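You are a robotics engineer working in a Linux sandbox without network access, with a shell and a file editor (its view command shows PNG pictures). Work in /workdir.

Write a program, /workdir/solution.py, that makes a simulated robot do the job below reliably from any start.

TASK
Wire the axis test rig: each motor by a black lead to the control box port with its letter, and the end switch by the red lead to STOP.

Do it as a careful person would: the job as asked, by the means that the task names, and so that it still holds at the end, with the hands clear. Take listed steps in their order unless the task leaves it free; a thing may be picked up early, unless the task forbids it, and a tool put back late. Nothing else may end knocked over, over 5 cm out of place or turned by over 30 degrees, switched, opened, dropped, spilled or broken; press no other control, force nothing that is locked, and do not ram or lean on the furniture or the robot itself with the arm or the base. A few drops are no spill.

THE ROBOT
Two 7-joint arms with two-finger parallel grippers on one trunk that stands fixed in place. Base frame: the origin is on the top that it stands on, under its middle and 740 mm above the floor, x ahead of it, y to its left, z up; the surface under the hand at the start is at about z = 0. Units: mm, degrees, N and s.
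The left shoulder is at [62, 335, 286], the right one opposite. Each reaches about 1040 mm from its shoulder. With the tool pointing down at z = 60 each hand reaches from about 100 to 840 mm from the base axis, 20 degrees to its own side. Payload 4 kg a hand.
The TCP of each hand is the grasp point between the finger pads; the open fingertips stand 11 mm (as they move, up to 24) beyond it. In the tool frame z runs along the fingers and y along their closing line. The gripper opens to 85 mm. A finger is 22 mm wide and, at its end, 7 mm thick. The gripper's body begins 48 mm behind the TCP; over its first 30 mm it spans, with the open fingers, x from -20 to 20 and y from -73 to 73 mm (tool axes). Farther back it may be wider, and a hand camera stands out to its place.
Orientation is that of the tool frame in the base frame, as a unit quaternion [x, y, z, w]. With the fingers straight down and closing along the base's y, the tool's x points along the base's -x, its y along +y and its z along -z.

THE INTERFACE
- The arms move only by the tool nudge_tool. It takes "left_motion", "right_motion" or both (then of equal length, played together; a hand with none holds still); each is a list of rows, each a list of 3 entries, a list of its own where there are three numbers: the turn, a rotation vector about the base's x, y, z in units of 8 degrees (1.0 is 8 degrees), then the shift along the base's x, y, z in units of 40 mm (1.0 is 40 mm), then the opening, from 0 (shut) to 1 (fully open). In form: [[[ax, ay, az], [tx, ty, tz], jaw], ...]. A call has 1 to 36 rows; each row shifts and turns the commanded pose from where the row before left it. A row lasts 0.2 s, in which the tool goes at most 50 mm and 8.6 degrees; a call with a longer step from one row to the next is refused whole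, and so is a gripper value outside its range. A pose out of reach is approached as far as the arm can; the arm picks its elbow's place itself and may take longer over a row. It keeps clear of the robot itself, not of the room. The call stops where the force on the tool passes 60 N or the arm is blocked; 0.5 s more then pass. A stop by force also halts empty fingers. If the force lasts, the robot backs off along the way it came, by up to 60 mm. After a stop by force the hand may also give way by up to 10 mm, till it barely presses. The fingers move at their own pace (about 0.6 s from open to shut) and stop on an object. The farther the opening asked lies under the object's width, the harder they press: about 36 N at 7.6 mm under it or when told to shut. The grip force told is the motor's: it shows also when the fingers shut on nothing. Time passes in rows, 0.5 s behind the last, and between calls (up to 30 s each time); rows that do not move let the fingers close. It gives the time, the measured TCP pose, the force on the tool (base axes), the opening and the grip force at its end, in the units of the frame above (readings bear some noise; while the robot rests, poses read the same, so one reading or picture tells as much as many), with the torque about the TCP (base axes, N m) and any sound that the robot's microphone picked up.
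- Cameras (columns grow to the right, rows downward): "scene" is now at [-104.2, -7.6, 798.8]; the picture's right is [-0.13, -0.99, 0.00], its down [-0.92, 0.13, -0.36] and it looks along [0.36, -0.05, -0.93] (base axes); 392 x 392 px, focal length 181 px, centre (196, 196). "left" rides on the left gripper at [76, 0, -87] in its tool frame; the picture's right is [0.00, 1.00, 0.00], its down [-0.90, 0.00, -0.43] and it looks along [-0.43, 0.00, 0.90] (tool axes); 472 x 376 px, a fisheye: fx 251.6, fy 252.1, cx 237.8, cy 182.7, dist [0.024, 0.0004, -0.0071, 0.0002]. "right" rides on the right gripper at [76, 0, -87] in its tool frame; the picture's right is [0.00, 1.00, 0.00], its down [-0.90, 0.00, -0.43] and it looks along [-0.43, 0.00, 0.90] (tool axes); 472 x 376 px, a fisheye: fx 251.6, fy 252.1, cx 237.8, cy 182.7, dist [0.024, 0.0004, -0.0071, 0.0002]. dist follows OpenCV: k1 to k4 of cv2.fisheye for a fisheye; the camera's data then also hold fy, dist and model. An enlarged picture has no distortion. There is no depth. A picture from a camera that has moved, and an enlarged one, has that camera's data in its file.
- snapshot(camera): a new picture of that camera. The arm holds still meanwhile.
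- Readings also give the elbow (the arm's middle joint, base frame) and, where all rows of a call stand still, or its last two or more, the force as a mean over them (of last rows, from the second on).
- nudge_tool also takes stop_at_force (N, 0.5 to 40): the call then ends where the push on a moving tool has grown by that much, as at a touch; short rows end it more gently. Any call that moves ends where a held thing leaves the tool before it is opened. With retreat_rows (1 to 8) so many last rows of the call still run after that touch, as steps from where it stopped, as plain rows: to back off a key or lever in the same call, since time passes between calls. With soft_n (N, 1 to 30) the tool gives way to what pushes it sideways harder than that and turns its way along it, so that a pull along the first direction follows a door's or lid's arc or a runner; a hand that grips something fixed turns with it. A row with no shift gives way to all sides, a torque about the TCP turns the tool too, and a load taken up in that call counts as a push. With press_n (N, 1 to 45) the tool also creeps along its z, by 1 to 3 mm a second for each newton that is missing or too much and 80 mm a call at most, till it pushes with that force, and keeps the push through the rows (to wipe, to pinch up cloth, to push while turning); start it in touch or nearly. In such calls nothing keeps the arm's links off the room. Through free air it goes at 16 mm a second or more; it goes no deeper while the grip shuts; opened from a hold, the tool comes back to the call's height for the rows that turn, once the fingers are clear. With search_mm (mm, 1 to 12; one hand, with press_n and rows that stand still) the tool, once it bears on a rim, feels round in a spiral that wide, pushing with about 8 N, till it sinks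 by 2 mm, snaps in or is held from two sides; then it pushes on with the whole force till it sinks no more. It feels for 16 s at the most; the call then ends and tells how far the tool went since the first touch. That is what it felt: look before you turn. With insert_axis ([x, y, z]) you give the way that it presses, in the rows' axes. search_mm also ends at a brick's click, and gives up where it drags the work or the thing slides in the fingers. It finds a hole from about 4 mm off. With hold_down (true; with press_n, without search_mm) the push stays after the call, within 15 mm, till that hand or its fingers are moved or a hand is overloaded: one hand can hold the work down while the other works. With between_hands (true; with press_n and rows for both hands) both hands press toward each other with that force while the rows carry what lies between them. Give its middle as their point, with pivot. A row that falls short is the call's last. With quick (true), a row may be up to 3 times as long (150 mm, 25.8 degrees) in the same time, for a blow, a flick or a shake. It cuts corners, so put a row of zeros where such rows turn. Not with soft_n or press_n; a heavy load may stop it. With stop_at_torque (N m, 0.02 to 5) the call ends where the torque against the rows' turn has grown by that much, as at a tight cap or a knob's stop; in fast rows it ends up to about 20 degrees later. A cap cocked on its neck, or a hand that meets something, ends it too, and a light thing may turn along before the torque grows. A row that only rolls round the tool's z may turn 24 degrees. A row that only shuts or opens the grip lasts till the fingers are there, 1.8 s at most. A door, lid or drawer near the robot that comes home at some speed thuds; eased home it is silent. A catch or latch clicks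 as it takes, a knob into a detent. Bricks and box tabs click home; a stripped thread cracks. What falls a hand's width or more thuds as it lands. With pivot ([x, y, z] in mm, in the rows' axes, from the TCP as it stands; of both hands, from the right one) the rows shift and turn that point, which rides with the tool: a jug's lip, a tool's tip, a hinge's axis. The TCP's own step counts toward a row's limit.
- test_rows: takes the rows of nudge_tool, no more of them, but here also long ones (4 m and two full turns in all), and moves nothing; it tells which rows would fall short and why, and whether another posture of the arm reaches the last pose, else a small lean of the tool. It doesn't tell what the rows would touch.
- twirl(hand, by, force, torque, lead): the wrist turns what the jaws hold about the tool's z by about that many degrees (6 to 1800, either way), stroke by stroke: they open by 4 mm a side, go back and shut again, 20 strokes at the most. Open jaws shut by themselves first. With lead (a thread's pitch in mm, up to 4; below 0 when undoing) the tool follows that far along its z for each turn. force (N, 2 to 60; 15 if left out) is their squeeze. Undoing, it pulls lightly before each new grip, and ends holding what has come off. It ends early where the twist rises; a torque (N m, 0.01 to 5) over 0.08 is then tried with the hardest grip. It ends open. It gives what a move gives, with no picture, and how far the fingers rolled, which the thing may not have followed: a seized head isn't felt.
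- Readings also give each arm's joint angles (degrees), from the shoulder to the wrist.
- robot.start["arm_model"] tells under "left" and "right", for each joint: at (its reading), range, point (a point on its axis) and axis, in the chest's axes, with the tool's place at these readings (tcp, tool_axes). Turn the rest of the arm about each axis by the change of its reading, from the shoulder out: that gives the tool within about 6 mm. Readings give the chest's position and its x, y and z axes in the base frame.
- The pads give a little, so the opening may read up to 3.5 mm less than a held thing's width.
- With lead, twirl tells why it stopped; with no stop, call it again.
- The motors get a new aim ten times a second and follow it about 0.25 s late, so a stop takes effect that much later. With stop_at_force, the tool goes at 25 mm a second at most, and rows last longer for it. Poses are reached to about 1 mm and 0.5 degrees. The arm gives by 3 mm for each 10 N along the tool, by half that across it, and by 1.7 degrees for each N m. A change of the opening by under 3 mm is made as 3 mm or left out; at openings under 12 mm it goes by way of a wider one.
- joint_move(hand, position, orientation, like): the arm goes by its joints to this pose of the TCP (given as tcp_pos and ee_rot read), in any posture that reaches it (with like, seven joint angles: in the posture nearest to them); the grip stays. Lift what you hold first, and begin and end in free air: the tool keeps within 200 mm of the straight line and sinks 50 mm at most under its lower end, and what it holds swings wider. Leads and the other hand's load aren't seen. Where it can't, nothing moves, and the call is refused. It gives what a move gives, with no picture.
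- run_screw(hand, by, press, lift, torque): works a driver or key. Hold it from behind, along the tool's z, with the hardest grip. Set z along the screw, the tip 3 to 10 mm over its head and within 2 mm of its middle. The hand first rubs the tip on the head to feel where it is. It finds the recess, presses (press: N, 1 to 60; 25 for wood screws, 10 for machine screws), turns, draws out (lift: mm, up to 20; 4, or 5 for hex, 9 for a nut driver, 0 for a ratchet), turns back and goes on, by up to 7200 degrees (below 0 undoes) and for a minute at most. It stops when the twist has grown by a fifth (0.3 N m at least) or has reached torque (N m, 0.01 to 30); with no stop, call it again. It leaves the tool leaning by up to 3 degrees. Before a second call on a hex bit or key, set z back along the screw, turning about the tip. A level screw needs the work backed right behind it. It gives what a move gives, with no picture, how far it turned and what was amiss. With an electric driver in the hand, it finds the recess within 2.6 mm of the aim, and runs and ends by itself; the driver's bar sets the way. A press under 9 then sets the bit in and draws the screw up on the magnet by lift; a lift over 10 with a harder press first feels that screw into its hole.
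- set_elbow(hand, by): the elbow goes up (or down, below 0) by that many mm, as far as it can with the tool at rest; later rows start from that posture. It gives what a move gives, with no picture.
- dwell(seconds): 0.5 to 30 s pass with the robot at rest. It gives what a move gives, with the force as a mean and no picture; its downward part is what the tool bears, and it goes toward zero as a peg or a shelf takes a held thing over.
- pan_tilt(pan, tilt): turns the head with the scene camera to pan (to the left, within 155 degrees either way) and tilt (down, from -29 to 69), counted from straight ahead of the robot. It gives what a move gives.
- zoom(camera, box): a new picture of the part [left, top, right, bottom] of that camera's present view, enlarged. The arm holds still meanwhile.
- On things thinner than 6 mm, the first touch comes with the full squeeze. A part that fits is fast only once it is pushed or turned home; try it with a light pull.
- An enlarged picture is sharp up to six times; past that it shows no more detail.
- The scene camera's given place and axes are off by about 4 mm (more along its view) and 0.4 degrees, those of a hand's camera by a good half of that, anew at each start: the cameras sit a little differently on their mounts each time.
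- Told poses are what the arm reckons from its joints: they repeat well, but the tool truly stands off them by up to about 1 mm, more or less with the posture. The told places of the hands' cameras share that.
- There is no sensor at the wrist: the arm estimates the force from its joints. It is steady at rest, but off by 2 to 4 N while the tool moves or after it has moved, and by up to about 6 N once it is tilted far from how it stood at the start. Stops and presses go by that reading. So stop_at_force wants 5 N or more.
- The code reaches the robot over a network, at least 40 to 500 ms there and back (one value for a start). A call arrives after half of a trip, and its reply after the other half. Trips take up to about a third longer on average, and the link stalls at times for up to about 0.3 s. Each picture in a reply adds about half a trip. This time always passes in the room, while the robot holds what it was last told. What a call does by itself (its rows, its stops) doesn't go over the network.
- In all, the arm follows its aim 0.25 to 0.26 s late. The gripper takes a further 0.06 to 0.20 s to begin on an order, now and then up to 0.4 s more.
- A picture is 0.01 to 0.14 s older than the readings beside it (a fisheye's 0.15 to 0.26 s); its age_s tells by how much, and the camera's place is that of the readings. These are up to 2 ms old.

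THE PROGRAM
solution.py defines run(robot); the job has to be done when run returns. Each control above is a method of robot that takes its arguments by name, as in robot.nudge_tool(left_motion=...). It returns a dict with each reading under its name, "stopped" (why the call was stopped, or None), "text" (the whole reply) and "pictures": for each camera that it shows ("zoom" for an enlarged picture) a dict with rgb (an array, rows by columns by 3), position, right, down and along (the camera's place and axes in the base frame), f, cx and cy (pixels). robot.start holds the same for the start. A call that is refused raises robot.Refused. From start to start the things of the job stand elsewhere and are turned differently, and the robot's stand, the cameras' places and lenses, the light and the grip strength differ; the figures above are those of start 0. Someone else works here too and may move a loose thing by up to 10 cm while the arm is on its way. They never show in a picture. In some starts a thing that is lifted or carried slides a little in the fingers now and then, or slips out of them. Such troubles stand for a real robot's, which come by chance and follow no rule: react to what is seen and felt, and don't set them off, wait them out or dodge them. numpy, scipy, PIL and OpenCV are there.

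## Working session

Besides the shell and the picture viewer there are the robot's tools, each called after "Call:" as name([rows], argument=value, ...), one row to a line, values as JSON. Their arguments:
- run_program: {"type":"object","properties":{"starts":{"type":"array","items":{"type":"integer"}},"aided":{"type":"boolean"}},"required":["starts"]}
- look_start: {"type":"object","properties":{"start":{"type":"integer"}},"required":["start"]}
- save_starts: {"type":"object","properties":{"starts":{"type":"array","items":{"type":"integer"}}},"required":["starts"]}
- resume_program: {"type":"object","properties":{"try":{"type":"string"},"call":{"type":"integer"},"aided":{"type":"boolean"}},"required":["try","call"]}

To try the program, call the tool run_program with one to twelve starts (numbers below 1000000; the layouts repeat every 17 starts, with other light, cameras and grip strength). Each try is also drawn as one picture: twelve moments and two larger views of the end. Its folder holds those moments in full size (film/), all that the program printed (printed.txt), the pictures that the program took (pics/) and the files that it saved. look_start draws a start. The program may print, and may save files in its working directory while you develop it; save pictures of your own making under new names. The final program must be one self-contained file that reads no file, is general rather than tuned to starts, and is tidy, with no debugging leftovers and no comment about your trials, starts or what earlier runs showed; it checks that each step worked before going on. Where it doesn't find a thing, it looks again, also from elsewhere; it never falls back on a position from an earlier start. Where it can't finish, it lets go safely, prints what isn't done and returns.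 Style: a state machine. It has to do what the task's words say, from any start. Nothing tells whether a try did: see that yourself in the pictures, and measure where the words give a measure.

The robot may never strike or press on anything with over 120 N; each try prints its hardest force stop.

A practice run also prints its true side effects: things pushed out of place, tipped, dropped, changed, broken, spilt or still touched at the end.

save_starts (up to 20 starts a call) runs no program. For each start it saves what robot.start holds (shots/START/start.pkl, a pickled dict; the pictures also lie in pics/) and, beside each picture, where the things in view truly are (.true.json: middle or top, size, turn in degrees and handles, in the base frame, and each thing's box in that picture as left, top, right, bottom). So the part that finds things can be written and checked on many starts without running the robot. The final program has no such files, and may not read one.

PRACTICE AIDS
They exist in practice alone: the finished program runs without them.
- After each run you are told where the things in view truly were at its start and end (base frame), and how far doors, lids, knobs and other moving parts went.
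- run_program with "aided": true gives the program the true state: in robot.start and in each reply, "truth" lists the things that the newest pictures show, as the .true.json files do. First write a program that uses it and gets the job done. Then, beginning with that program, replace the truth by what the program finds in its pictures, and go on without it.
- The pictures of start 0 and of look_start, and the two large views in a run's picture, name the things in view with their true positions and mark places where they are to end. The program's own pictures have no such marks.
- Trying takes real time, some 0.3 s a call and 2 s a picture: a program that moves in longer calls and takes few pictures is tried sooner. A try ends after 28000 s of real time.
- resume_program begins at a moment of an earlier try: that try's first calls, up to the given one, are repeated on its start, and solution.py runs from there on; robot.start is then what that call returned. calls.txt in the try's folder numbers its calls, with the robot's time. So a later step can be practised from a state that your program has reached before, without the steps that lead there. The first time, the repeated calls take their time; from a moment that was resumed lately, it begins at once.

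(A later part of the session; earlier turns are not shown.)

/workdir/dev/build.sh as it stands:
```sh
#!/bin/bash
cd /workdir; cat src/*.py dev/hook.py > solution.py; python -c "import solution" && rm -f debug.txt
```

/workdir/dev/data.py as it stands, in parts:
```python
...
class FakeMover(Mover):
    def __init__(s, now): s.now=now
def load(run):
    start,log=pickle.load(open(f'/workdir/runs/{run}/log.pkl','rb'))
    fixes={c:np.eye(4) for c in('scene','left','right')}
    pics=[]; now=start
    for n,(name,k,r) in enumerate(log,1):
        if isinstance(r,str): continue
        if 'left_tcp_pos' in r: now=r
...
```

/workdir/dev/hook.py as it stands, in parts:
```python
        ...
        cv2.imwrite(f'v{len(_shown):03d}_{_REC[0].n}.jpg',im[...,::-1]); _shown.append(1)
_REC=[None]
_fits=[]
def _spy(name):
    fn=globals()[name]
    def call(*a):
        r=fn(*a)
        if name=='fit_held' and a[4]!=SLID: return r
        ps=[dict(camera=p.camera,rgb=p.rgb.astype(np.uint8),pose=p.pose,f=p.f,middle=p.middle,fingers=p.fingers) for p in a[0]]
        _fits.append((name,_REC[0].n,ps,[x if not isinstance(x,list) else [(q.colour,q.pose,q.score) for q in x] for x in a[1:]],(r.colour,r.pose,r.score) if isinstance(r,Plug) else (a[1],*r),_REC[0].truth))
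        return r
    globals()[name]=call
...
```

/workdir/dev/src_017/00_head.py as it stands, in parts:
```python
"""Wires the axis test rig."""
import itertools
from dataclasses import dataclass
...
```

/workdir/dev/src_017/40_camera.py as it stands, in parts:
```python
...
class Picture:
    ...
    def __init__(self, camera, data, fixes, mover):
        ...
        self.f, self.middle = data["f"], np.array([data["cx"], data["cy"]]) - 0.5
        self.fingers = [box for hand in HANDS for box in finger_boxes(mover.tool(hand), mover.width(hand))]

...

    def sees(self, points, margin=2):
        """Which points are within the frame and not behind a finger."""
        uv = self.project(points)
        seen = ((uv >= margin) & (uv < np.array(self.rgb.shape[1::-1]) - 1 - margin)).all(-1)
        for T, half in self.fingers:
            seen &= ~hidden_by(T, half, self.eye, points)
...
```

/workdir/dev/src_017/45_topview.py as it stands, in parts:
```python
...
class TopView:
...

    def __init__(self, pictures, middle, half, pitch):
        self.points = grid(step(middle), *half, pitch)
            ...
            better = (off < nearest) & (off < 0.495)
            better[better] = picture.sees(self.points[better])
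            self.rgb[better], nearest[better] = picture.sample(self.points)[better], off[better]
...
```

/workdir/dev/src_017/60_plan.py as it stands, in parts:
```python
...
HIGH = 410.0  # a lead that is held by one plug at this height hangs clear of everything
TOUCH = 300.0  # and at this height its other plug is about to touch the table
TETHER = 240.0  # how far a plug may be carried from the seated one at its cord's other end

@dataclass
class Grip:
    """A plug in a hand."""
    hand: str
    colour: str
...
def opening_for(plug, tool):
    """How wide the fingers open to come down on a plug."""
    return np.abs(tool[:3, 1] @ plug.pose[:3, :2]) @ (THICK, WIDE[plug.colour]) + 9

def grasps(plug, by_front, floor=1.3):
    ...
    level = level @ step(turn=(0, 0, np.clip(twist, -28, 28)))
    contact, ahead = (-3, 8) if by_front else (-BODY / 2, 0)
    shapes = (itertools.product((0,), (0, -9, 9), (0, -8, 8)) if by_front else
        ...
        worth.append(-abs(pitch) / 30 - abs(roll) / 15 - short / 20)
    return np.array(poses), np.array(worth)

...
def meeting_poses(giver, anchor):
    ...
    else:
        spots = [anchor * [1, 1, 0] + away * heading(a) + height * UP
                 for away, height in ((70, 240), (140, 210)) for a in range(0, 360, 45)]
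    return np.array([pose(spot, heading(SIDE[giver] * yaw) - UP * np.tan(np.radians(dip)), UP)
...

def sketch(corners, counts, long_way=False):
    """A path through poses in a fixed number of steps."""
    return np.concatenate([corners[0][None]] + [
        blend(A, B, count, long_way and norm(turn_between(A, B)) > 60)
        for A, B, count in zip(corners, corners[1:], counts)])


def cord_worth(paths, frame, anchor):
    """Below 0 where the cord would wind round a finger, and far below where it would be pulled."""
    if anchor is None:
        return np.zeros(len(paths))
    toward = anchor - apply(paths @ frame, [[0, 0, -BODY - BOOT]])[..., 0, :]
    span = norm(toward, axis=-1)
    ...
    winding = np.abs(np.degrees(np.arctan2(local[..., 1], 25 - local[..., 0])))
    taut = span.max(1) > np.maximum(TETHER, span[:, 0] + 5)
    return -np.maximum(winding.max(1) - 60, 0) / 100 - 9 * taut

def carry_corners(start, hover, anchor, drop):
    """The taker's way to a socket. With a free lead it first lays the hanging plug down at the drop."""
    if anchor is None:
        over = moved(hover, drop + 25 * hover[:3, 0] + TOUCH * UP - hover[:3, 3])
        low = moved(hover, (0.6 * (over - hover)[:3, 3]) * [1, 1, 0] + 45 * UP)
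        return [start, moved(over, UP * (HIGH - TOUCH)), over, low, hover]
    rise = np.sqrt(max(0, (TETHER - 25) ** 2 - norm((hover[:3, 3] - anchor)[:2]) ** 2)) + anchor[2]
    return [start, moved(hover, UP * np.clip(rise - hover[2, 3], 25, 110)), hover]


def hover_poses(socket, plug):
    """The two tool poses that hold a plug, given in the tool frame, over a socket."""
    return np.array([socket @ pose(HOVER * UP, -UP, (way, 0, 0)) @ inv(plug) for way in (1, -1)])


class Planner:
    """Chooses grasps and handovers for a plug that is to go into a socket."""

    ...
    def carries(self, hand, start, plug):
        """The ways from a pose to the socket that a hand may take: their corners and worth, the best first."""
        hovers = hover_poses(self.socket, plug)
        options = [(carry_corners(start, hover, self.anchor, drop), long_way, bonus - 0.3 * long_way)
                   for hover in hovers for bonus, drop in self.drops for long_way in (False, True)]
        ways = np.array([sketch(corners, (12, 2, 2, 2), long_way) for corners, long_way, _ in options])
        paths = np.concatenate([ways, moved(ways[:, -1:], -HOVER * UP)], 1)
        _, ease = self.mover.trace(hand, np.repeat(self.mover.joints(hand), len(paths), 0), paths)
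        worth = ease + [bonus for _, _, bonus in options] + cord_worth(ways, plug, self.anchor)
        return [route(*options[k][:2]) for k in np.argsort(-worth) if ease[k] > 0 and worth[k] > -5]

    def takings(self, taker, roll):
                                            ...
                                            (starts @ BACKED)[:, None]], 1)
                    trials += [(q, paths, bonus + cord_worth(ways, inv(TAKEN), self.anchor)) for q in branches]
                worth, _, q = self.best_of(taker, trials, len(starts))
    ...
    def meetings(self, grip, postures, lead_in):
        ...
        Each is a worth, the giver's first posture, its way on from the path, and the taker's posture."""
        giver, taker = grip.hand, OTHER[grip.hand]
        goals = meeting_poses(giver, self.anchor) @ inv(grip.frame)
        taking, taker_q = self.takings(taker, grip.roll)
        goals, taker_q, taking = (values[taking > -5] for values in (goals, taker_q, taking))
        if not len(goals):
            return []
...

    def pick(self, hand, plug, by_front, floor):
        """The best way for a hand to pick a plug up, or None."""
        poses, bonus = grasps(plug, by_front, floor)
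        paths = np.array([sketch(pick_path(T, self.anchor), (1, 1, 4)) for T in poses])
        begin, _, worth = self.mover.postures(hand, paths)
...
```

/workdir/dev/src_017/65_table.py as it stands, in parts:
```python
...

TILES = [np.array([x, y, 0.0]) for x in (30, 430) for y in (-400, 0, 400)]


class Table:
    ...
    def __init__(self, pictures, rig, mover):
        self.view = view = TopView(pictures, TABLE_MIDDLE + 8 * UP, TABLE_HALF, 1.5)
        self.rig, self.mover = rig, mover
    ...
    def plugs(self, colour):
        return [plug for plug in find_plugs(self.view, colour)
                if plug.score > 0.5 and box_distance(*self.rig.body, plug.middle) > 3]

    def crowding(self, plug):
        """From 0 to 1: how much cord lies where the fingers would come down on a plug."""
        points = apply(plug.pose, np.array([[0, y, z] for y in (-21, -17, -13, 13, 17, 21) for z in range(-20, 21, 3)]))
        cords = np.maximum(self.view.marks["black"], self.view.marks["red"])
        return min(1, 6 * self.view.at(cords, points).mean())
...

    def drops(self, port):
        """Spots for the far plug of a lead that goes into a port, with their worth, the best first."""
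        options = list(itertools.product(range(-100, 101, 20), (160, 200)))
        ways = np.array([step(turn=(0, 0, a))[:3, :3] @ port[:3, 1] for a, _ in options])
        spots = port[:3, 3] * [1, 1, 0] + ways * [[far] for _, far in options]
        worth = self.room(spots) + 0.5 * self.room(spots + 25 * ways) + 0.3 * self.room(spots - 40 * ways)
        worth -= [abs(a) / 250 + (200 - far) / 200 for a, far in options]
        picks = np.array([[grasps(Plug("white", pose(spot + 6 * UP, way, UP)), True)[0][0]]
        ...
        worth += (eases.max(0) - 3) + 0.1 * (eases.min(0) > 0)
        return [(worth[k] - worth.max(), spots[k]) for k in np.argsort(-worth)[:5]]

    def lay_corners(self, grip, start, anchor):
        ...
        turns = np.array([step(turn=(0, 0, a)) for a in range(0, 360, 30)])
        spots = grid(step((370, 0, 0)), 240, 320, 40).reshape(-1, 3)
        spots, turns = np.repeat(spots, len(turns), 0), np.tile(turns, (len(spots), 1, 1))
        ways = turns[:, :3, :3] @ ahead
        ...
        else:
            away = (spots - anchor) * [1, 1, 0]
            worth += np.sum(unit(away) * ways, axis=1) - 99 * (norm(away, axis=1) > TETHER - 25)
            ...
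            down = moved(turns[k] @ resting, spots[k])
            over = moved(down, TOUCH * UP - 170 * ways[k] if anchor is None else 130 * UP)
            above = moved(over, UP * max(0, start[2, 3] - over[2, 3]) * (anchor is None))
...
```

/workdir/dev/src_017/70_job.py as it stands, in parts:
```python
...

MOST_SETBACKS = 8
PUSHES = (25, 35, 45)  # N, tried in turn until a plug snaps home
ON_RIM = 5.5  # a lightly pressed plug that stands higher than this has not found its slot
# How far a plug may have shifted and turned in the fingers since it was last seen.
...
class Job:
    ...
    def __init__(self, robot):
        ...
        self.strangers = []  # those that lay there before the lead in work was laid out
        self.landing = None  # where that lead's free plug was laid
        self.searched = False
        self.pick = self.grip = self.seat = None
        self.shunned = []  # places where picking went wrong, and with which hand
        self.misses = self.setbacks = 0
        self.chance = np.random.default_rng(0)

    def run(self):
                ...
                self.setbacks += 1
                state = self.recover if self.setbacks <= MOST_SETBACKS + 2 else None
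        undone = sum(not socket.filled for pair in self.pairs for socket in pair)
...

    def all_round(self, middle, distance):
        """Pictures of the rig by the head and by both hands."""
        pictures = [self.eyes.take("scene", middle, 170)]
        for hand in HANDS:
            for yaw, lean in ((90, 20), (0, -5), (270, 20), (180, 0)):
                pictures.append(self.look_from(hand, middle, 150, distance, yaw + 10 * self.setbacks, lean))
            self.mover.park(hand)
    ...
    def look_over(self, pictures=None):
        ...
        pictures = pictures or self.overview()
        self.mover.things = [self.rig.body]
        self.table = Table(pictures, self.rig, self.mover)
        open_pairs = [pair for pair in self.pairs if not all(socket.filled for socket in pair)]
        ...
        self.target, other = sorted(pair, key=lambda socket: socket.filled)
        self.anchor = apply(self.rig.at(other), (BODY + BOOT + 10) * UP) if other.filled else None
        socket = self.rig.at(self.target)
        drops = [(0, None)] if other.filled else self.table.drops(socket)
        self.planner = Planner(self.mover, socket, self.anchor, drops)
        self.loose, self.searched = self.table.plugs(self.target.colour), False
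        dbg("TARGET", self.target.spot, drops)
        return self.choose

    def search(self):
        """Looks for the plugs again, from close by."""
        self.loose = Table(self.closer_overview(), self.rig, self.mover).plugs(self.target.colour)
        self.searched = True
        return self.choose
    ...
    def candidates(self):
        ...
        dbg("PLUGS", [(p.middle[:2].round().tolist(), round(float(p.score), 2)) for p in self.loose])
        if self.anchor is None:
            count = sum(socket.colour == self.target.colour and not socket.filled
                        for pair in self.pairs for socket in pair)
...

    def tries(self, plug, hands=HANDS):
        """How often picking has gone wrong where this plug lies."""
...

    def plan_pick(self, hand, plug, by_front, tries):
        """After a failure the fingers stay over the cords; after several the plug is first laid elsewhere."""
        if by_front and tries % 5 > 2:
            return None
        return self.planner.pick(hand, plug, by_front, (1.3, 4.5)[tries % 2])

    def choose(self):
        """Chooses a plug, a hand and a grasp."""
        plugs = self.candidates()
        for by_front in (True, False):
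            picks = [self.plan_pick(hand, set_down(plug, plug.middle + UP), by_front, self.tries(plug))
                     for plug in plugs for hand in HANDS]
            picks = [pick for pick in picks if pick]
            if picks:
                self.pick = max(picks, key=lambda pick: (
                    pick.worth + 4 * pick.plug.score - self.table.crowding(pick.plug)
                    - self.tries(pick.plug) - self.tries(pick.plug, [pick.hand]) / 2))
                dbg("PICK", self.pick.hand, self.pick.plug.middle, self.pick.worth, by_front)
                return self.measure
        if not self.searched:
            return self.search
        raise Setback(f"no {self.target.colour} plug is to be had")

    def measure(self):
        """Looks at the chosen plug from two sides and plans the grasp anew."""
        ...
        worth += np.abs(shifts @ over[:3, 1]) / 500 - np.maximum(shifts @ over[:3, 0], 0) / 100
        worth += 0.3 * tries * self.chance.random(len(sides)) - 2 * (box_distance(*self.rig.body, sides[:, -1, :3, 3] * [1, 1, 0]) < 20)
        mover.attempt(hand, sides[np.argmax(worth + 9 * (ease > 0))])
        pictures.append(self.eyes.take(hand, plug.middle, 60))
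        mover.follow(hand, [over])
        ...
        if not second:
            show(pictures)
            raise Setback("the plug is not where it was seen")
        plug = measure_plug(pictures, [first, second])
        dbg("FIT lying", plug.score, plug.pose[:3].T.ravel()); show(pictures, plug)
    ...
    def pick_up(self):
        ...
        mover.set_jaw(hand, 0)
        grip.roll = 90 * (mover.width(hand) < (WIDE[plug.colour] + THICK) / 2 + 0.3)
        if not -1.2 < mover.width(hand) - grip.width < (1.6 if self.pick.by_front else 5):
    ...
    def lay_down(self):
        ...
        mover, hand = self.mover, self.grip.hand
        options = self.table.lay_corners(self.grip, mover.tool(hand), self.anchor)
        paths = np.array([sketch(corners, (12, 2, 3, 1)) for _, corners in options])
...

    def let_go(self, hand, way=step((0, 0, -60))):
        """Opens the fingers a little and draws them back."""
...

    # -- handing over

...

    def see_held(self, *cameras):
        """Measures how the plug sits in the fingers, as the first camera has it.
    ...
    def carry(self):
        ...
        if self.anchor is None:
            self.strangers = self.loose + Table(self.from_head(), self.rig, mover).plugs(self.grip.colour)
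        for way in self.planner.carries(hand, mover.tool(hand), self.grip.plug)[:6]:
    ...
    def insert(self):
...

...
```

```bash
cd /workdir; python - <<'P'
p='src/60_plan.py'; s=open(p).read()
old=s[s.index("    contact, ahead = (-3, 8)"):s.index("    return np.array(poses), np.array(worth)")]
new='''    shapes = (itertools.product((0,), (0, -9, 9, -17, 17), (0, -8, 8)) if by_front else
              itertools.product((0, 180), (0, -15, 15, -30, 30, -45, 45), (0, -14, 14)))
    poses, worth = [], []
    for flip, pitch, roll in shapes:
        T = (level @ pose((0, 0, -3 if by_front else -BODY / 2), (-1, 0, 0), (0, 0, 1))
             @ step(turn=(roll, pitch, 0)) @ step(turn=(0, 0, flip)))
        T = T @ step((8 if by_front else 11 * T[2, 0], 0, -19.5))
        tips = [[x, side * (opening_for(plug, T) / 2 + 4), FINGERTIP] for x in (-10, 10) for side in (-1, 1)]
        short = max(0, floor - apply(T, tips)[:, 2].min())
        poses.append(T @ step((0, 0, -short)))
        worth.append(-abs(pitch) / 40 - abs(roll) / 15 - (short / 5) ** 2)
'''
s=s.replace(old,new); open(p,'w').write(s)
P
cat > dev/t14.py <<'P'
exec(open('/workdir/dev/data.py').read())
import json
class R: pass
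start,log=pickle.load(open('/workdir/runs/017_start4/log.pkl','rb'))
r=R(); r.start=start; m=Mover(r); m.now=log[507][2]
for s in range(17):
    T={}
    for f in glob.glob(f'shots/{s}/pics/*.true.json'):
        d=json.load(open(f)); d=d if isinstance(d,list) else d.get('things',d)
        for t in d: T[(t['name'],tuple(t['centre']))]=t
    g=[t for t in T.values() if t['name']=='axis test rig'][0]
    rig=Rig(step((*g['centre'][:2],0),(0,0,g['yaw'])),3); m.things=[rig.body]
    line=''
    for t in T.values():
        if not t['name'].endswith(('motor plug','switch plug')): continue
        plug=Plug('white',pose(t['centre'],heading(t['yaw']+180),UP)@step((0,0,10)))
        c=[]
        for bf in (True,False):
            for hand in HANDS:
                poses,bonus=grasps(plug,bf)
                paths=np.array([sketch(pick_path(P,None),(1,1,4)) for P in poses])
                _,_,w=m.postures(hand,paths); c.append(int((w>0).sum()))
        if max(c[:2])<10: line+=f"{t['name'][0]}{[int(x) for x in t['centre'][:2]]} {c}  "
    print(s,line,flush=True)
P
time python dev/t14.py
```

```text
0 m[75, -208] [5, 0, 9, 5]  m[35, -203] [1, 0, 7, 3]  m[-49, -279] [3, 0, 1, 1]  s[164, -193] [6, 2, 16, 8]  
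1 m[77, 83] [2, 7, 4, 6]  m[38, 86] [0, 1, 2, 4]  m[-9, 95] [0, 2, 0, 0]  s[118, 8] [4, 4, 14, 10]  
2 m[77, -150] [6, 1, 6, 1]  m[38, -160] [5, 1, 6, 0]  s[187, -223] [7, 1, 10, 0]  s[146, -221] [8, 1, 11, 3]  
3 m[542, 95] [9, 3, 24, 12]  m[84, -201] [2, 0, 9, 0]  m[101, -237] [1, 0, 12, 6]  
4 m[79, -215] [0, 0, 6, 2]  m[87, -255] [0, 0, 2, 1]  
5 m[548, 188] [9, 0, 22, 6]  m[97, -171] [6, 1, 7, 2]  m[115, -208] [7, 0, 15, 11]  
6 m[166, -151] [8, 3, 10, 10]  m[171, -190] [7, 2, 19, 9]  
7 m[54, -196] [7, 2, 6, 1]  s[303, 266] [8, 3, 19, 14]  
8 m[534, 143] [9, 0, 22, 12]  m[71, -208] [4, 0, 10, 0]  m[51, -244] [3, 0, 1, 0]  
9 m[78, -221] [0, 0, 12, 4]  m[39, -212] [2, 0, 8, 3]  s[162, -260] [2, 0, 6, 4]  s[122, -254] [5, 0, 11, 3]  
10 m[131, -210] [3, 0, 10, 2]  m[121, -249] [1, 0, 6, 3]  s[288, 248] [8, 6, 20, 6]  
11 m[132, -153] [9, 1, 8, 8]  s[359, 206] [6, 0, 18, 4]  
12 m[265, -200] [9, 9, 12, 17]  m[244, -234] [6, 6, 10, 14]  
13 m[161, -126] [2, 0, 0, 6]  
14 m[245, -281] [2, 3, 10, 8]  m[224, -315] [4, 1, 11, 11]  
15 m[228, -205] [8, 6, 12, 8]  
16 m[151, -204] [9, 0, 14, 11]  s[296, 375] [9, 0, 8, 0]  s[337, 376] [9, 0, 12, 0]  
real	0m35.900s
user	0m35.577s
sys	0m0.486s
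```

```bash
cd /workdir; python - <<'P'
def sub(p,*pairs):
    s=open(p).read()
    for a,b in pairs:
        if isinstance(a,tuple):
            i=s.index(a[0]); j=s.index(a[1],i) if a[1] else len(s); s=s[:i]+b+s[j:]
        else:
            assert s.count(a)==1,(p,a,s.count(a)); s=s.replace(a,b)
    open(p,'w').write(s)
open('dev/sub.py','w').write('''def sub(p,*pairs):
    p='/workdir/src/'+p; s=open(p).read()
    for a,b in pairs:
        if isinstance(a,tuple):
            assert s.count(a[0])==1,(p,a,s.count(a[0]))
            i=s.index(a[0]); j=s.index(a[1],i) if a[1] else len(s); s=s[:i]+b+s[j:]
        else:
            assert s.count(a)==1,(p,a,s.count(a)); s=s.replace(a,b)
    open(p,'w').write(s)
''')
sub('src/30_motion.py',
("np.r_[48, 48, 48, RADII[:3]]","[48, 48, 48, 65, 50, 50]"),
(("    def raised(self, T):","    def go_to_one("),'''    def ways_up(self, T):
        """Poses at the height for travel that a hand might rise to, the plainest first."""
        ways = [UP, -T[:3, 2]] + [UP + slant * heading(a) for slant in (0.25, 0.5) for a in range(0, 360, 45)]
        return [moved(T, way / way[2] * max(0, TRAVEL_HEIGHT - T[2, 3])) for way in ways if way[2] > 0.3]

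    def way_up(self, hand, T, q):
        """The first of them that is free from this posture, and the posture there."""
        tops = self.ways_up(T)
        q, ease = self.trace(hand, np.tile(q, (len(tops), 1)), np.array([blend(T, top, 4) for top in tops]))
        best = np.minimum(ease, 0.25).argmax()
        return tops[best], q[best]

    def reach(self, hand, goal, posture):
        """Brings an empty hand to a pose, over the things on the table, in about that posture."""
        start = self.tool(hand)
        top, like = self.way_up(hand, goal, posture)
        near = norm((goal - start)[:3, 3]) < 130 and norm(turn_between(start, goal)) < 100
        corners = [start, goal] if near else [start, self.way_up(hand, start, self.joints(hand))[0], top, goal]
        for long_way in (False, True):
            path = route(corners, long_way)
            end, ease = self.trace(hand, self.joints(hand), path[None])
            if ease[0] > 0.05 and np.abs(end - posture).max() < 0.7 and self.in_reach(hand, path):
                return self.follow(hand, path)
        if not self.back_off(hand):
            raise Setback(f"the {hand} hand has caught on something")
        try:
            self.now = self.robot.joint_move(
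                hand=hand, position=top[:3, 3].tolist(), like=np.degrees(like).tolist(),
                orientation=Rotation.from_matrix(top[:3, :3]).as_quat().tolist())
        except self.robot.Refused as why:
            raise Setback(f"no way for the {hand} arm: {why}")
        self.still = False
        if norm((goal - self.tool(hand))[:3, 3]) > 3:
            self.follow(hand, [goal])

    def back_off(self, hand, guard=GUARD):
        """Raises a hand to the height for travel; tells whether it got there without catching on anything."""
        start = self.tool(hand)
        if start[2, 3] > TRAVEL_HEIGHT - 5:
            return True
        return self.attempt(hand, [self.freest(hand, self.ways_up(start))], 5, guard) or not self.now["stopped"]

    def best_way(self, hand, options, counts, judge):
        """Of ways from the present pose, given as worth and corners, the best that the arm can follow."""
        paths = np.array([sketch(corners, counts) for _, corners in options])
        _, ease = self.trace(hand, np.repeat(self.joints(hand), len(paths), 0), paths)
        worth = ease + [worth for worth, _ in options] + judge(paths)
        for k in np.argsort(-worth + 99 * (ease <= 0))[:min(5, np.sum(ease > 0))]:
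            if self.in_reach(hand, route(options[k][1])):
                return options[k][1]
        raise Setback(f"there is no place that the {hand} arm can get to")

'''))
s=open('src/30_motion.py').read()
s+='''

def sketch(corners, counts, long_way=False):
    """A path through poses in a fixed number of steps."""
    return np.concatenate([corners[0][None]] + [
        blend(A, B, count, long_way and norm(turn_between(A, B)) > 60)
        for A, B, count in zip(corners, corners[1:], counts)])

'''
open('src/30_motion.py','w').write(s)

sub('src/40_camera.py',
("        self.fingers = [box","        self.balls = np.concatenate([mover.balls(hand)[0] for hand in HANDS])\n        self.fingers = [box"),
('''    def sees(self, points, margin=2):
        """Which points are within the frame and not behind a finger."""''','''    def sees(self, points, margin=2, boxes=()):
        """Which points are within the frame, and neither behind a finger nor behind one of the boxes."""'''),
("        for T, half in self.fingers:","        for T, half in [*self.fingers, *boxes]:"))
sub('src/45_topview.py',
("pictures, middle, half, pitch):","pictures, middle, half, pitch, boxes=()):"),
("picture.sees(self.points[better])","picture.sees(self.points[better], boxes=boxes)"))

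s=open('src/57_held.py').read()
s=s.rstrip()+'''


def hanging_marks(picture, other, colour, distance):
    """How much each pixel looks like a plug or a red cord that the other picture of the same view lacks."""
    mm = picture.f / distance
    own, then = (cv2.GaussianBlur(p.rgb, (0, 0), 0.8) for p in (picture, other))
    if colour == "red":
        marks = ramp(redness(own), 0.17, 0.35) * ramp(redness(own) - redness(then), 0.1, 0.25)
    else:
        blue = np.log(own[..., 2] + 8)
        gain = np.minimum(cv2.morphologyEx(blue, cv2.MORPH_TOPHAT, disc(30 * mm)), blue - np.log(then[..., 2] + 8))
        marks = ramp(cv2.morphologyEx(gain, cv2.MORPH_OPEN, disc(5 * mm)), 0.1, 0.3)
    for ball, radius in zip(picture.balls, np.tile(RADII, 2)):
        along = (ball - picture.eye) @ picture.pose[:3, 2]
        size = picture.f * (radius + 10) * norm(ball - picture.eye) / max(along, 50) ** 2
        cv2.circle(marks, picture.project(ball).astype(int).tolist(), int(size), 0, -1)
    return cv2.blur(marks, (int(7 * mm) | 1,) * 2)


def measure_hang(pictures, points, colour):
    """How far below a held plug the other plug of its lead hangs; 0 if it doesn't show.

    The two pictures are of one view, with the held plug at two points: what hangs from it has moved along."""
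    marks = [hanging_marks(picture, other, colour, norm(point - 150 * UP - picture.eye))
             for picture, other, point in zip(pictures, pictures[::-1], points)]
    depths = np.arange(40, 345, 4)
    offsets = grid(np.eye(4), 120, 120, 4).reshape(-1, 3) - depths[:, None, None] * UP
    both = np.min([picture.sample(point + offsets, mark) * picture.sees(point + offsets, 4)
                   for picture, point, mark in zip(pictures, points, marks)], axis=0).max(1)
    return depths[both >= max(0.3, 0.75 * both.max())].max(initial=0)

'''
open('src/57_held.py','w').write(s)

sub('src/60_plan.py',
(("TOUCH = 300.0","\n\n@dataclass\nclass Grip"),'''HANG = 290.0  # how far the other plug hangs below it
CRUMPLED = 195.0  # a lead that hangs less than this is pulled straight
SPAN = 325.0  # between the plugs of a lead that is nearly taut
TETHER = 240.0  # how far a plug may be carried from the seated one at its cord's other end


@dataclass
class Anchor:
    """Where the cord leaves a seated plug, and how far from there its other plug may go."""
    point: np.ndarray
    reach: float
'''),
("    return np.abs(tool[:3, 1] @ plug.pose[:3, :2]) @ (THICK, WIDE[plug.colour]) + 9","    return np.abs(tool[:3, 1] @ plug.pose[:3, :3]) @ (THICK, WIDE[plug.colour], BODY) + 9"),
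('''(0, -9, 9, -17, 17), (0, -8, 8)) if by_front else
              itertools.product((0, 180), (0, -15, 15, -30, 30, -45, 45), (0, -14, 14)))''','''(0, -9, 9, -17, 17), (0, -8, 8)) if by_front else
              itertools.product((0, 180, -20, 160, 20, 200), (0, -15, 15, -30, 30, -45, 45), (0, -14, 14)))'''),
("    for flip, pitch, roll in shapes:","    for yaw, pitch, roll in shapes:"),
("@ step(turn=(0, 0, flip)))","@ step(turn=(0, 0, yaw)))"),
("abs(roll) / 15 - (short","abs(roll) / 15 - 0.7 * (yaw % 180 > 0) - (short"),
('''        spots = [anchor * [1, 1, 0] + away * heading(a) + height * UP
                 for away, height in ((70, 240), (140, 210)) for a in range(0, 360, 45)]''','''        spots = [anchor.point + anchor.reach * (away * heading(a) + rise * UP)
                 for away, rise in ((0.3, 0.6), (0.58, 0.48)) for a in range(0, 360, 45)]'''),
(("def sketch(","def cord_worth"),""),
("toward = anchor - apply","toward = anchor.point - apply"),
("np.maximum(TETHER, span","np.maximum(anchor.reach, span"),
(("def carry_corners","def hover_poses"),'''def carry_corners(start, hover, anchor, drop):
    """The taker's way to a socket. With a free lead it first goes to the drop, where the plug that hangs
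    behind the fingers touches the table, and lays the cord out from there."""
    if anchor is None:
        over = moved(hover, drop + 45 * hover[:3, 0] - hover[:3, 3])
        return [start, moved(over, UP * (HIGH - drop[2])), over, moved(hover, 10 * UP), hover]
    away = norm((hover[:3, 3] - anchor.point)[:2])
    rise = np.sqrt(max(0, (anchor.reach - 25) ** 2 - away ** 2)) + anchor.point[2]
    return [start, moved(hover, UP * np.clip(rise - hover[2, 3], 25, 110)), hover]


def drop_worth(hover, drop):
    """A lead is laid out best when it hangs on the side of the fingers that is away from the socket."""
    return 0 if drop is None else 0.25 * unit((hover[:3, 3] - drop)[:2]) @ hover[:2, 0]


'''),
("long_way, bonus - 0.3 * long_way)\n","long_way,\n                    bonus + drop_worth(hover, drop) - 0.3 * long_way)\n"),
('''                    trials += [(q, paths, bonus + cord_worth(ways, inv(TAKEN), self.anchor)) for q in branches]''',
'''                    worth = bonus + drop_worth(hover, drop) + cord_worth(ways, inv(TAKEN), self.anchor)
                    trials += [(q, paths, worth) for q in branches]'''),
('''    def pick(self, hand, plug, by_front, floor):
        """The best way for a hand to pick a plug up, or None."""
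        poses, bonus = grasps(plug, by_front, floor)
''','''    def pick(self, hand, plug, by_front, tries):
        """The best way for a hand to pick a plug up, or None.

        After failed tries the grasp is varied, and every other time the fingers stay over the cords."""
        poses, bonus = grasps(plug, by_front, (1.3, 4.5)[tries % 2])
        bonus += 0.3 * min(tries, 4) * np.random.default_rng(tries).random(len(bonus))
'''))

sub('src/65_table.py',
("TABLE_HALF, 1.5)","TABLE_HALF, 1.5, [rig.body])"),
('''        return [plug for plug in find_plugs(self.view, colour)
                if plug.score > 0.5 and box_distance(*self.rig.body, plug.middle) > 3]''','''        return [plug for plug in find_plugs(self.view, colour) if plug.score > 0.45]'''),
('''        points = apply(plug.pose, np.array([[0, y, z] for y in (-21, -17, -13, 13, 17, 21) for z in range(-20, 21, 3)]))
''','''        points = apply(plug.pose, list(itertools.product([0], (-21, -17, -13, 13, 17, 21), range(-20, 21, 3))))
'''),
(("    def drops(self","        ways = np.array([step"),'''    def drops(self, port, hang):
        """Where a hand might stand as the far plug of its lead touches the table, with worth, the best first."""
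        options = list(itertools.product(range(-100, 101, 20), (0.62, 0.72, 0.82)))
'''),
("ways * [[far] for _, far in options]","ways * [[far * max(hang, 170)] for _, far in options]"),
("(200 - far) / 200 for a, far","1.5 * (1 - far) for a, far"),
("(worth[k] - worth.max(), spots[k]) for","(worth[k] - worth.max(), spots[k] + max(hang, 170) * UP) for"),
("        spots = grid(step((370, 0, 0)), 240, 320, 40).reshape(-1, 3)\n        spots, turns = np.repeat(spots, len(turns), 0), np.tile(turns, (len(spots), 1, 1))","        spots, turns = np.repeat(SPOTS, len(turns), 0), np.tile(turns, (len(SPOTS), 1, 1))"),
("(spots - anchor) * [1, 1, 0]","(spots - anchor.point) * [1, 1, 0]"),
("TETHER - 25","anchor.reach - 25"),
("TOUCH * UP - 170","HANG * UP - 170"),
("for y in (-400, 0, 400)]\n","for y in (-400, 0, 400)]\nSPOTS = grid(step((370, 0, 0)), 240, 320, 40).reshape(-1, 3)\n"))
s=open('src/65_table.py').read().rstrip()+'''

    def trail_corners(self, grip, start, hang):
        """Ways to trail a crumpled lead onto the table, with the hand leaning aside, and then to pull."""
        ways = np.array([heading(SIDE[grip.hand] * a) for a in range(50, 131, 20)])
        spots, ways = np.repeat(SPOTS, len(ways), 0), np.tile(ways, (len(SPOTS), 1))
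        worth = sum(self.room(spots + along * ways) for along in (-50, 0, 50, 120))
        worth -= norm((spots - [420, 0, 0]) * [1, 0.6, 0], axis=1) / 300
        found = []
        for k in np.argsort(-worth)[:80]:
            low = pose(spots[k] + 90 * ways[k] + 40 * UP, ways[k] - UP, UP) @ inv(grip.frame)
            over = moved(low, max(hang - 30, 30) * UP - 100 * ways[k])
            found.append((worth[k], [start, moved(over, UP * (start - over)[2, 3]), over, low,
                                     moved(low, 260 * unit(ways[k] + 0.8 * UP))]))
        return found
'''
open('src/65_table.py','w').write(s)
P
cat dev/land.py dev/ins.py | head -50
```

```text
exec(open('/workdir/dev/data.py').read())
import re
for run in sys.argv[1:]:
    start,log=pickle.load(open(f'{run}/log.pkl','rb'))
    n=0; st=[]
    for l in open(f'{run}/debug.txt'):
        m=re.match(r'  #(\d+)',l)
        if m: n=int(m.group(1))
        if l.startswith('STATE'): st.append((n,l.split()[1]))
    for (a,s),(b,s2) in zip(st,st[1:]):
        if s!='carry' or s2!='aim_plug': continue
        moves=[(k,r) for name,k,r in log[a:b] if name=='nudge_tool']
        hand='left' if 'left_motion' in moves[0][0] else 'right'
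        prev=[r for name,k,r in log[:a] if not isinstance(r,str) and 'left_tcp_pos' in r][-1]
        T=FakeMover(prev).tool(hand)
        if T[2,3]<380: continue
        path=[]
        for k,r in moves:
            for turn,shift,_ in k[hand+'_motion']:
                T=T.copy(); T[:3,:3]=step(turn=8*np.array(turn))[:3,:3]@T[:3,:3]; T[:3,3]+=40*np.array(shift); path.append(T)
        path=np.array(path); o=path[np.argmin(np.abs(path[:,2,3]-300))]
        t0=[r['truth'] for name,k,r in log[:a] if name=='zoom'][-1]
        t1=[r['truth'] for name,k,r in log[b:] if name=='zoom'][0]
        P0=[np.array(t['centre']) for t in t0 if t['name'].endswith('plug')]
        hang=[p for p in P0 if 95<p[2]<380]
        new=[t for t in t1 if t['name'].endswith('plug') and min(norm(t['centre']-p) for p in P0)>15 and norm(t['centre']-T[:3,3])>45 and abs(t['centre'][1])<560]
        port=T[:3,3]; d=unit((o[:3,3]-port)*[1,1,0]); F=pose(port*[1,1,0],UP,d)
        H=FakeMover(prev).tool(hand)
        print(run.split('/')[-1],a,hand[0],'over',apply(inv(F),o[:3,3])[:1].round(),'toolx',np.round(np.degrees(np.arctan2(*(T[:3,0]@F[:3,1::-1])))),'hang',[apply(inv(pose(H[:3,3],UP,H[:3,0]+H[:3,2])),p).round().tolist() for p in hang],'mate',[(apply(inv(F),t['centre']).round().tolist(),t['tilt']) for t in new])
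import sys,re
for run in sys.argv[1:]:
    cur=''
    for l in open(f'/workdir/{run}/debug.txt'):
        l=l.strip()
        if l.startswith('STATE aim_plug'):
            if cur: print(cur)
            cur=run.split('start')[1]+' '
        elif l.startswith('FIT held') and "',)" in l: cur+=re.sub(r"FIT held \('(.)\w+',\) ",r'\1',l).replace('.]',']').replace('. ',' ').replace('  ',' ')+' '
        elif l.startswith('SLOTSCORE'): cur+='s%.2f '%float(l.split()[1])
        elif l.startswith('TOUCH'): cur+='T'+re.sub(r'\s+',' ',l[6:])+' '
        elif l.startswith('PUSH'): cur+=re.sub(r'\s+',' ',l[5:].replace(' {} ','').replace(" {'search_mm': 3.5} ",'S').replace(' False','').replace(' True','!'))+' '
        elif l.startswith('SNAG'): cur+=l+' '
    print(cur)
```

```bash
cd /workdir; python - <<'P'
exec(open('dev/sub.py').read())
sub('60_plan.py',("HANG = 290.0","HANG = 265.0"),("CRUMPLED = 195.0","CRUMPLED = 185.0"),
("SPAN = 325.0  # between the plugs of a lead that is nearly taut\n",""))
sub('65_table.py',("far * max(hang, 170)","far * (hang + 25)"),("spots[k] + max(hang, 170) * UP","spots[k] + (hang + 25) * UP"),
("HANG * UP - 170","(HANG + 35) * UP - 170"))
sub('70_job.py',
("MOST_SETBACKS = 8","MOST_SETBACKS = 10"),
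("ON_RIM = 5.5","ON_RIM = 6.7"),
('''        self.landing = None  # where that lead's free plug was laid
        self.searched = False
        self.pick = self.grip = self.seat = None
''','''        self.landing = None  # where that lead's free plug was laid
        self.hang = HANG  # how far that plug hung below the other
        self.searched = self.straightened = False
        self.pick = self.grip = self.posture = self.seat = None
        self.phantoms = []  # what looked like a plug from afar but not from near
'''),
("        self.misses = self.setbacks = 0","        self.misses = self.setbacks = self.stuck = 0"),
("self.recover if self.setbacks <= MOST_SETBACKS + 2 else None","self.recover if self.setbacks <= MOST_SETBACKS else self.give_up"),
('''        self.anchor = apply(self.rig.at(other), (BODY + BOOT + 10) * UP) if other.filled else None
        socket = self.rig.at(self.target)
        drops = [(0, None)] if other.filled else self.table.drops(socket)
''','''        socket = self.rig.at(self.target)
        if other.filled:
            reach = max(min(TETHER, self.hang + 25), norm(self.target.spot - other.spot) + 20, 180)
            self.anchor, drops = Anchor(apply(self.rig.at(other), (BODY + BOOT + 10) * UP), reach), [(0, None)]
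        else:
            self.anchor, drops = None, self.table.drops(socket, HANG)
'''),
('''        self.loose = Table(self.closer_overview(), self.rig, self.mover).plugs(self.target.colour)
''','''        pictures = self.closer_overview() if self.anchor is None else self.all_round(self.anchor.point, 330, 250)
        self.loose = Table(pictures, self.rig, self.mover).plugs(self.target.colour)
'''),
('''    def all_round(self, middle, distance):
        """Pictures of the rig by the head and by both hands."""
        pictures = [self.eyes.take("scene", middle, 170)]''','''    def all_round(self, middle, distance, radius=150):
        """Pictures of a place by the head and by both hands."""
        pictures = [self.eyes.take("scene", middle, radius + 20)]'''),
("self.look_from(hand, middle, 150, distance,","self.look_from(hand, middle, radius, distance,"),
(("        if self.anchor is None:\n            count","    def tries("),'''        plugs = [plug for plug in self.loose if plug.score > 0.8 or not any(map(plug.lies_like, self.phantoms))]
        if self.anchor is None:
            count = sum(socket.colour == self.target.colour and not socket.filled
                        for pair in self.pairs for socket in pair)
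            return plugs[:count + 1]
        new = [plug for plug in plugs
               if norm(plug.middle - self.anchor.point) < 330 and not any(map(plug.lies_like, self.strangers))]
        return sorted(new, key=lambda plug: norm(plug.middle - self.landing) - 200 * plug.score)[:1]

'''),
(("    def plan_pick(","    def measure("),'''    def plan_pick(self, hand, plug, by_front, tries):
        """After several failures the plug is first laid elsewhere."""
        return None if by_front and tries % 5 > 2 else self.planner.pick(hand, plug, by_front, tries)

    def choose(self):
        """Chooses a plug, a hand and a grasp; a plug that shows less clearly has to wait."""
        plugs = self.candidates()
        for clear, by_front in itertools.product((True, False), repeat=2):
            picks = [self.plan_pick(hand, set_down(plug, plug.middle + UP), by_front, self.tries(plug))
                     for plug in plugs if (plug.score - 0.04 * self.tries(plug) > 0.7) == clear for hand in HANDS]
            picks = [pick for pick in picks if pick]
            if picks:
                self.pick = max(picks, key=lambda pick: (
                    pick.worth + 4 * pick.plug.score - self.table.crowding(pick.plug)
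                    - self.tries(pick.plug) - self.tries(pick.plug, [pick.hand]) / 2))
                dbg("PICK", self.pick.hand, self.pick.plug.middle, self.pick.worth, by_front)
                self.straightened = False
                return self.measure
        if not self.searched:
            return self.search
        raise Setback(f"no {self.target.colour} plug is to be had")

'''),
('''        worth += 0.3 * tries * self.chance.random(len(sides)) - 2 * (box_distance(*self.rig.body, sides[:, -1, :3, 3] * [1, 1, 0]) < 20)
''','''        worth += 0.3 * tries * self.chance.random(len(sides))
        worth -= 2 * (box_distance(*self.rig.body, sides[:, -1, :3, 3] * [1, 1, 0]) < 20)
'''),
('''            show(pictures)
''','''            show(pictures)
            self.phantoms.append(plug)
'''),
('''        grip.roll = 90 * (mover.width''','''        if self.grip and mover.width(hand) > THICK - 2.5:
            return self.pull
        grip.roll = 90 * (mover.width'''),
(("        options = self.table.lay_corners","    def let_go("),'''        corners = mover.best_way(hand, self.table.lay_corners(self.grip, mover.tool(hand), self.anchor), (12, 2, 3, 1),
                                 lambda paths: cord_worth(paths, self.grip.frame, self.anchor))
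        mover.follow(hand, route(corners[:-1]), 30, GUARD)
        mover.attempt(hand, corners[-1:], 5, 7)
        self.landing = (corners[-1] @ self.grip.frame)[:3, 3]
        self.grip = None
        self.let_go(hand)
        self.withdraw(hand)
        return self.survey

'''),
(("    # -- handing over","    def see_held("),'''    # -- straightening

    def size_up(self):
        """Finds out how far the lead hangs down, by watching what moves along with the hand."""
        mover, grip = self.mover, self.grip
        tool = mover.tool(grip.hand)
        shifts = [length * heading(SIDE[grip.hand] * a) for length in (130, 90) for a in (90, -90, 60, -60, 120, -120)]
        aside = mover.freest(grip.hand, [moved(tool, shift) for shift in shifts])
        points = [(T @ grip.frame)[:3, 3] for T in (tool, aside)]
        pictures = []
        for goal in (aside, tool):
            pictures.append(self.eyes.take("scene", np.mean(points, axis=0) - 170 * UP, 240))
            mover.follow(grip.hand, [goal], 20, GUARD)
        self.check_grip()
        hang = measure_hang(pictures, points, grip.colour)
        hang = dbg_hang(hang, pictures, points)
        self.hang = max(hang, 150) if self.straightened else hang
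        return self.hand_over if self.straightened or hang > CRUMPLED else self.trail

    def trail(self):
        """Trails a crumpled lead onto the table, for the other hand to take its far plug."""
        mover, grip, helper = self.mover, self.grip, OTHER[self.grip.hand]
        options = self.table.trail_corners(grip, mover.tool(grip.hand), self.hang)
        corners = mover.best_way(grip.hand, options, (12, 2, 2, 3), lambda paths: 0)
        mover.follow(grip.hand, route(corners[:-1]), 25, GUARD)
        self.check_grip()
        self.pulled = corners[-1]
        held = apply(corners[-2] @ grip.frame, (0, 0, -BODY / 2))
        place = (corners[-3] @ grip.frame)[:3, 3] * [1, 1, 0] + 10 * UP
        for yaw in (0, 180, 90, 270):
            picture = self.look_from(helper, place, 130, 260, yaw, 0)
            if picture:
                plugs = [plug for plug in find_plugs(TopView([picture], place, (150, 150), 1), grip.colour, 0.2)
                         if norm(np.cross(unit(plug.middle - picture.eye), held - picture.eye)) > 22
                         and not any(map(plug.lies_like, self.loose))]
                show([picture]); dbg("MATES", [(p.middle - place, p.score) for p in plugs])
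                plug = max(plugs, key=lambda plug: plug.score - norm(plug.middle - place) / 400, default=None)
                self.pick = plug and self.planner.pick(helper, plug, False, self.tries(plug))
                if self.pick:
                    return self.measure
        raise Setback("the far plug of a crumpled lead is not to be had")

    def pull(self):
        """Draws the two plugs apart until the cord is taut, lets the far one go and lifts the lead again."""
        mover, hand, helper = self.mover, self.grip.hand, OTHER[self.grip.hand]
        mover.attempt(hand, [self.pulled], 4, 7)
        dbg("PULLED", norm(apply(mover.tool(hand), (0, 0, 20)) - apply(mover.tool(helper), (0, 0, 20))))
        show([self.eyes.take("scene", (mover.tool(hand) + mover.tool(helper))[:3, 3] / 2, 200)])
        self.let_go(helper)
        self.withdraw(helper)
        mover.park(helper)
        tool = mover.tool(hand)
        lifts = [moved(tool, UP * (HIGH - tool[2, 3]) - [0, SIDE[hand] * back, 0]) for back in (100, 200, 0)]
        mover.follow(hand, [mover.freest(hand, lifts)], 25, GUARD)
        self.check_grip()
        self.straightened = True
        return self.present

    # -- handing over

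    def present(self):
        """Holds the plug out to where the other hand can get behind it."""
        mover, giver = self.mover, self.grip.hand
        for _, _, way, self.posture in self.planner.meetings(self.grip, mover.joints(giver), mover.tool(giver)[None]):
            if mover.in_reach(giver, np.concatenate([way, way[-1:] @ RETREAT])):
                mover.follow(giver, way, 30, GUARD)
                self.check_grip()
                return self.size_up if self.anchor is None else self.hand_over
        raise Setback("the hands can't meet")

'''),
("self.pick = self.grip = self.posture = self.seat = None","self.pick = self.grip = self.pulled = self.posture = self.seat = None"),
('''        giver, taker = grip.hand, OTHER[grip.hand]
        self.see_held(taker, giver)
''','''        giver, taker = grip.hand, OTHER[grip.hand]
        mover.set_jaw(taker, 38)
        mover.reach(taker, mover.tool(giver) @ grip.frame @ TAKEN @ BACKED, self.posture)
        self.see_held(taker, giver)
'''),
('''.plugs(self.grip.colour)
''','''.plugs(self.grip.colour)
            self.planner.drops = self.table.drops(self.rig.at(self.target), self.hang)
'''),
('''        for way in self.planner.carries(hand, mover.tool(hand), self.grip.plug)[:6]:''','''        for way, drop in self.planner.carries(hand, mover.tool(hand), self.grip.plug)[:6]:'''),
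("self.landing = way[np.argmin(np.abs(way[:, 2, 3] - TOUCH)), :3, 3] * [1, 1, 0]","self.landing = drop * [1, 1, 0]; dbg('DROP', drop)"),
('''        mover.follow(hand, [start], 10, GUARD)
        mover.settle''','''        if self.misses:
            beside = moved(start, 14 * heading(110 * self.misses))
            mover.follow(hand, [moved(beside, 18 * UP), beside], 10, GUARD)
        mover.follow(hand, [start], 10, GUARD)
        mover.settle'''),
("height > ON_RIM - 1 and push","height > ON_RIM - 2 and push"),
("and height < 2.5:","and abs(height) < 2.5:"),
("if self.misses > 2:","if self.misses > 3:"),
("(aside[:3, 3] - self.anchor) * [1, 1, 0]","(aside[:3, 3] - self.anchor.point) * [1, 1, 0]"),
("apply(inv(low), self.anchor)[1]","apply(inv(low), self.anchor.point)[1]"),
(("    def recover(self):","def run(robot):"),'''    def clear_away(self, hand):
        if self.mover.jaw[hand] < 1:
            self.let_go(hand)
        self.withdraw(hand)
        self.mover.park(hand)

    def recover(self):
        """Gets the hands free after a setback. A plug that is still held is laid down, or else let go."""
        self.stuck = self.stuck + 1 if self.grip else 0
        if self.grip and (self.stuck > 3 or self.mover.width(self.grip.hand) < THICK - 2.5):
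            self.grip = None
        for hand in HANDS:
            if not (self.grip and self.grip.hand == hand):
                self.clear_away(hand)
        return self.lay_down if self.grip else self.survey if self.rig else self.find_rig

    def give_up(self):
        """Lays down what is held and takes the hands away."""
        with contextlib.suppress(Setback, self.robot.Refused):
            if self.grip:
                self.clear_away(OTHER[self.grip.hand])
                self.lay_down()
        for hand in HANDS:
            with contextlib.suppress(Setback, self.robot.Refused):
                self.clear_away(hand)


'''),
('''        self.mover.things = [self.rig.body]
        self.table''','''        self.mover.things, self.stuck = [self.rig.body], 0
        self.table'''),
("        self.stuck = self.stuck + 1 if self.grip else 0\n","        self.stuck += 1\n"),
)
sub('00_head.py',("import itertools","import contextlib\nimport itertools"))
sub('60_plan.py',
('''that a hand may take: their corners and worth, the best first."""''','''that a hand may take, each with its drop, the best first."""'''),
("long_way,\n                    bonus + drop_worth","long_way, drop,\n                    bonus + drop_worth"),
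("for corners, long_way, _ in options","for corners, long_way, _, _ in options"),
("[bonus for _, _, bonus in options]","[bonus for *_, bonus in options]"),
("        return [route(*options[k][:2]) for k in np.argsort(-worth) if ease[k] > 0 and worth[k] > -5]","        return [(route(*options[k][:2]), options[k][2]) for k in np.argsort(-worth) if ease[k] > 0 and worth[k] > -5]"))
s=open('dev/hook.py').read()
s=s.replace("_REC=[None]\n",'''_REC=[None]
_TRUST=True
def dbg_hang(hang,pictures,points):
    show(pictures)
    ts=[np.array(t['centre'])-points[1] for t in (_REC[0].truth or []) if t['name'].endswith('plug')]
    ts=[t for t in ts if 28<norm(t) and norm(t[:2])<150 and t[2]>-325]
    true=-min(ts,key=lambda t:norm(t[:2]))[2] if ts else None
    dbg('HANG',hang,'true',true,ts,points)
    return true if _TRUST and true is not None and abs(true-hang)>40 else hang
''')
open('dev/hook.py','w').write(s)
s=open('dev/data.py').read()
s=s.replace("    def __init__(s, now): s.now=now\n","    def __init__(s, now): s.now=now\n    def balls(s,h): return FakeMover.arms[h].balls(s.joints(h))\n")
s=s.replace("    pics=[]; now=start\n","    pics=[]; now=start\n    FakeMover.arms={h:Arm(start['arm_model'][h],np.array(start['chest position'])) for h in HANDS}\n")
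open('dev/data.py','w').write(s)
P
dev/build.sh; grep -n "TOUCH\b" src/*.py; sed -n '/def look_over/,/def search/p' src/70_job.py
```

```text
src/70_job.py:458:        dbg("TOUCH", (inv(self.seat) @ mover.tool(hand))[:3, 3])
    def look_over(self, pictures=None):
        """Looks over the table and chooses the next socket."""
        pictures = pictures or self.overview()
        self.mover.things, self.stuck = [self.rig.body], 0
        self.table = Table(pictures, self.rig, self.mover)
        open_pairs = [pair for pair in self.pairs if not all(socket.filled for socket in pair)]
        if not open_pairs:
            return self.inspect
        pair = max(open_pairs, key=lambda pair: any(socket.filled for socket in pair))
        self.target, other = sorted(pair, key=lambda socket: socket.filled)
        socket = self.rig.at(self.target)
        if other.filled:
            reach = max(min(TETHER, self.hang + 25), norm(self.target.spot - other.spot) + 20, 180)
            self.anchor, drops = Anchor(apply(self.rig.at(other), (BODY + BOOT + 10) * UP), reach), [(0, None)]
        else:
            self.anchor, drops = None, self.table.drops(socket, HANG)
        self.planner = Planner(self.mover, socket, self.anchor, drops)
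        self.loose, self.searched = self.table.plugs(self.target.colour), False
        dbg("TARGET", self.target.spot, drops)
        return self.choose

    def search(self):
```

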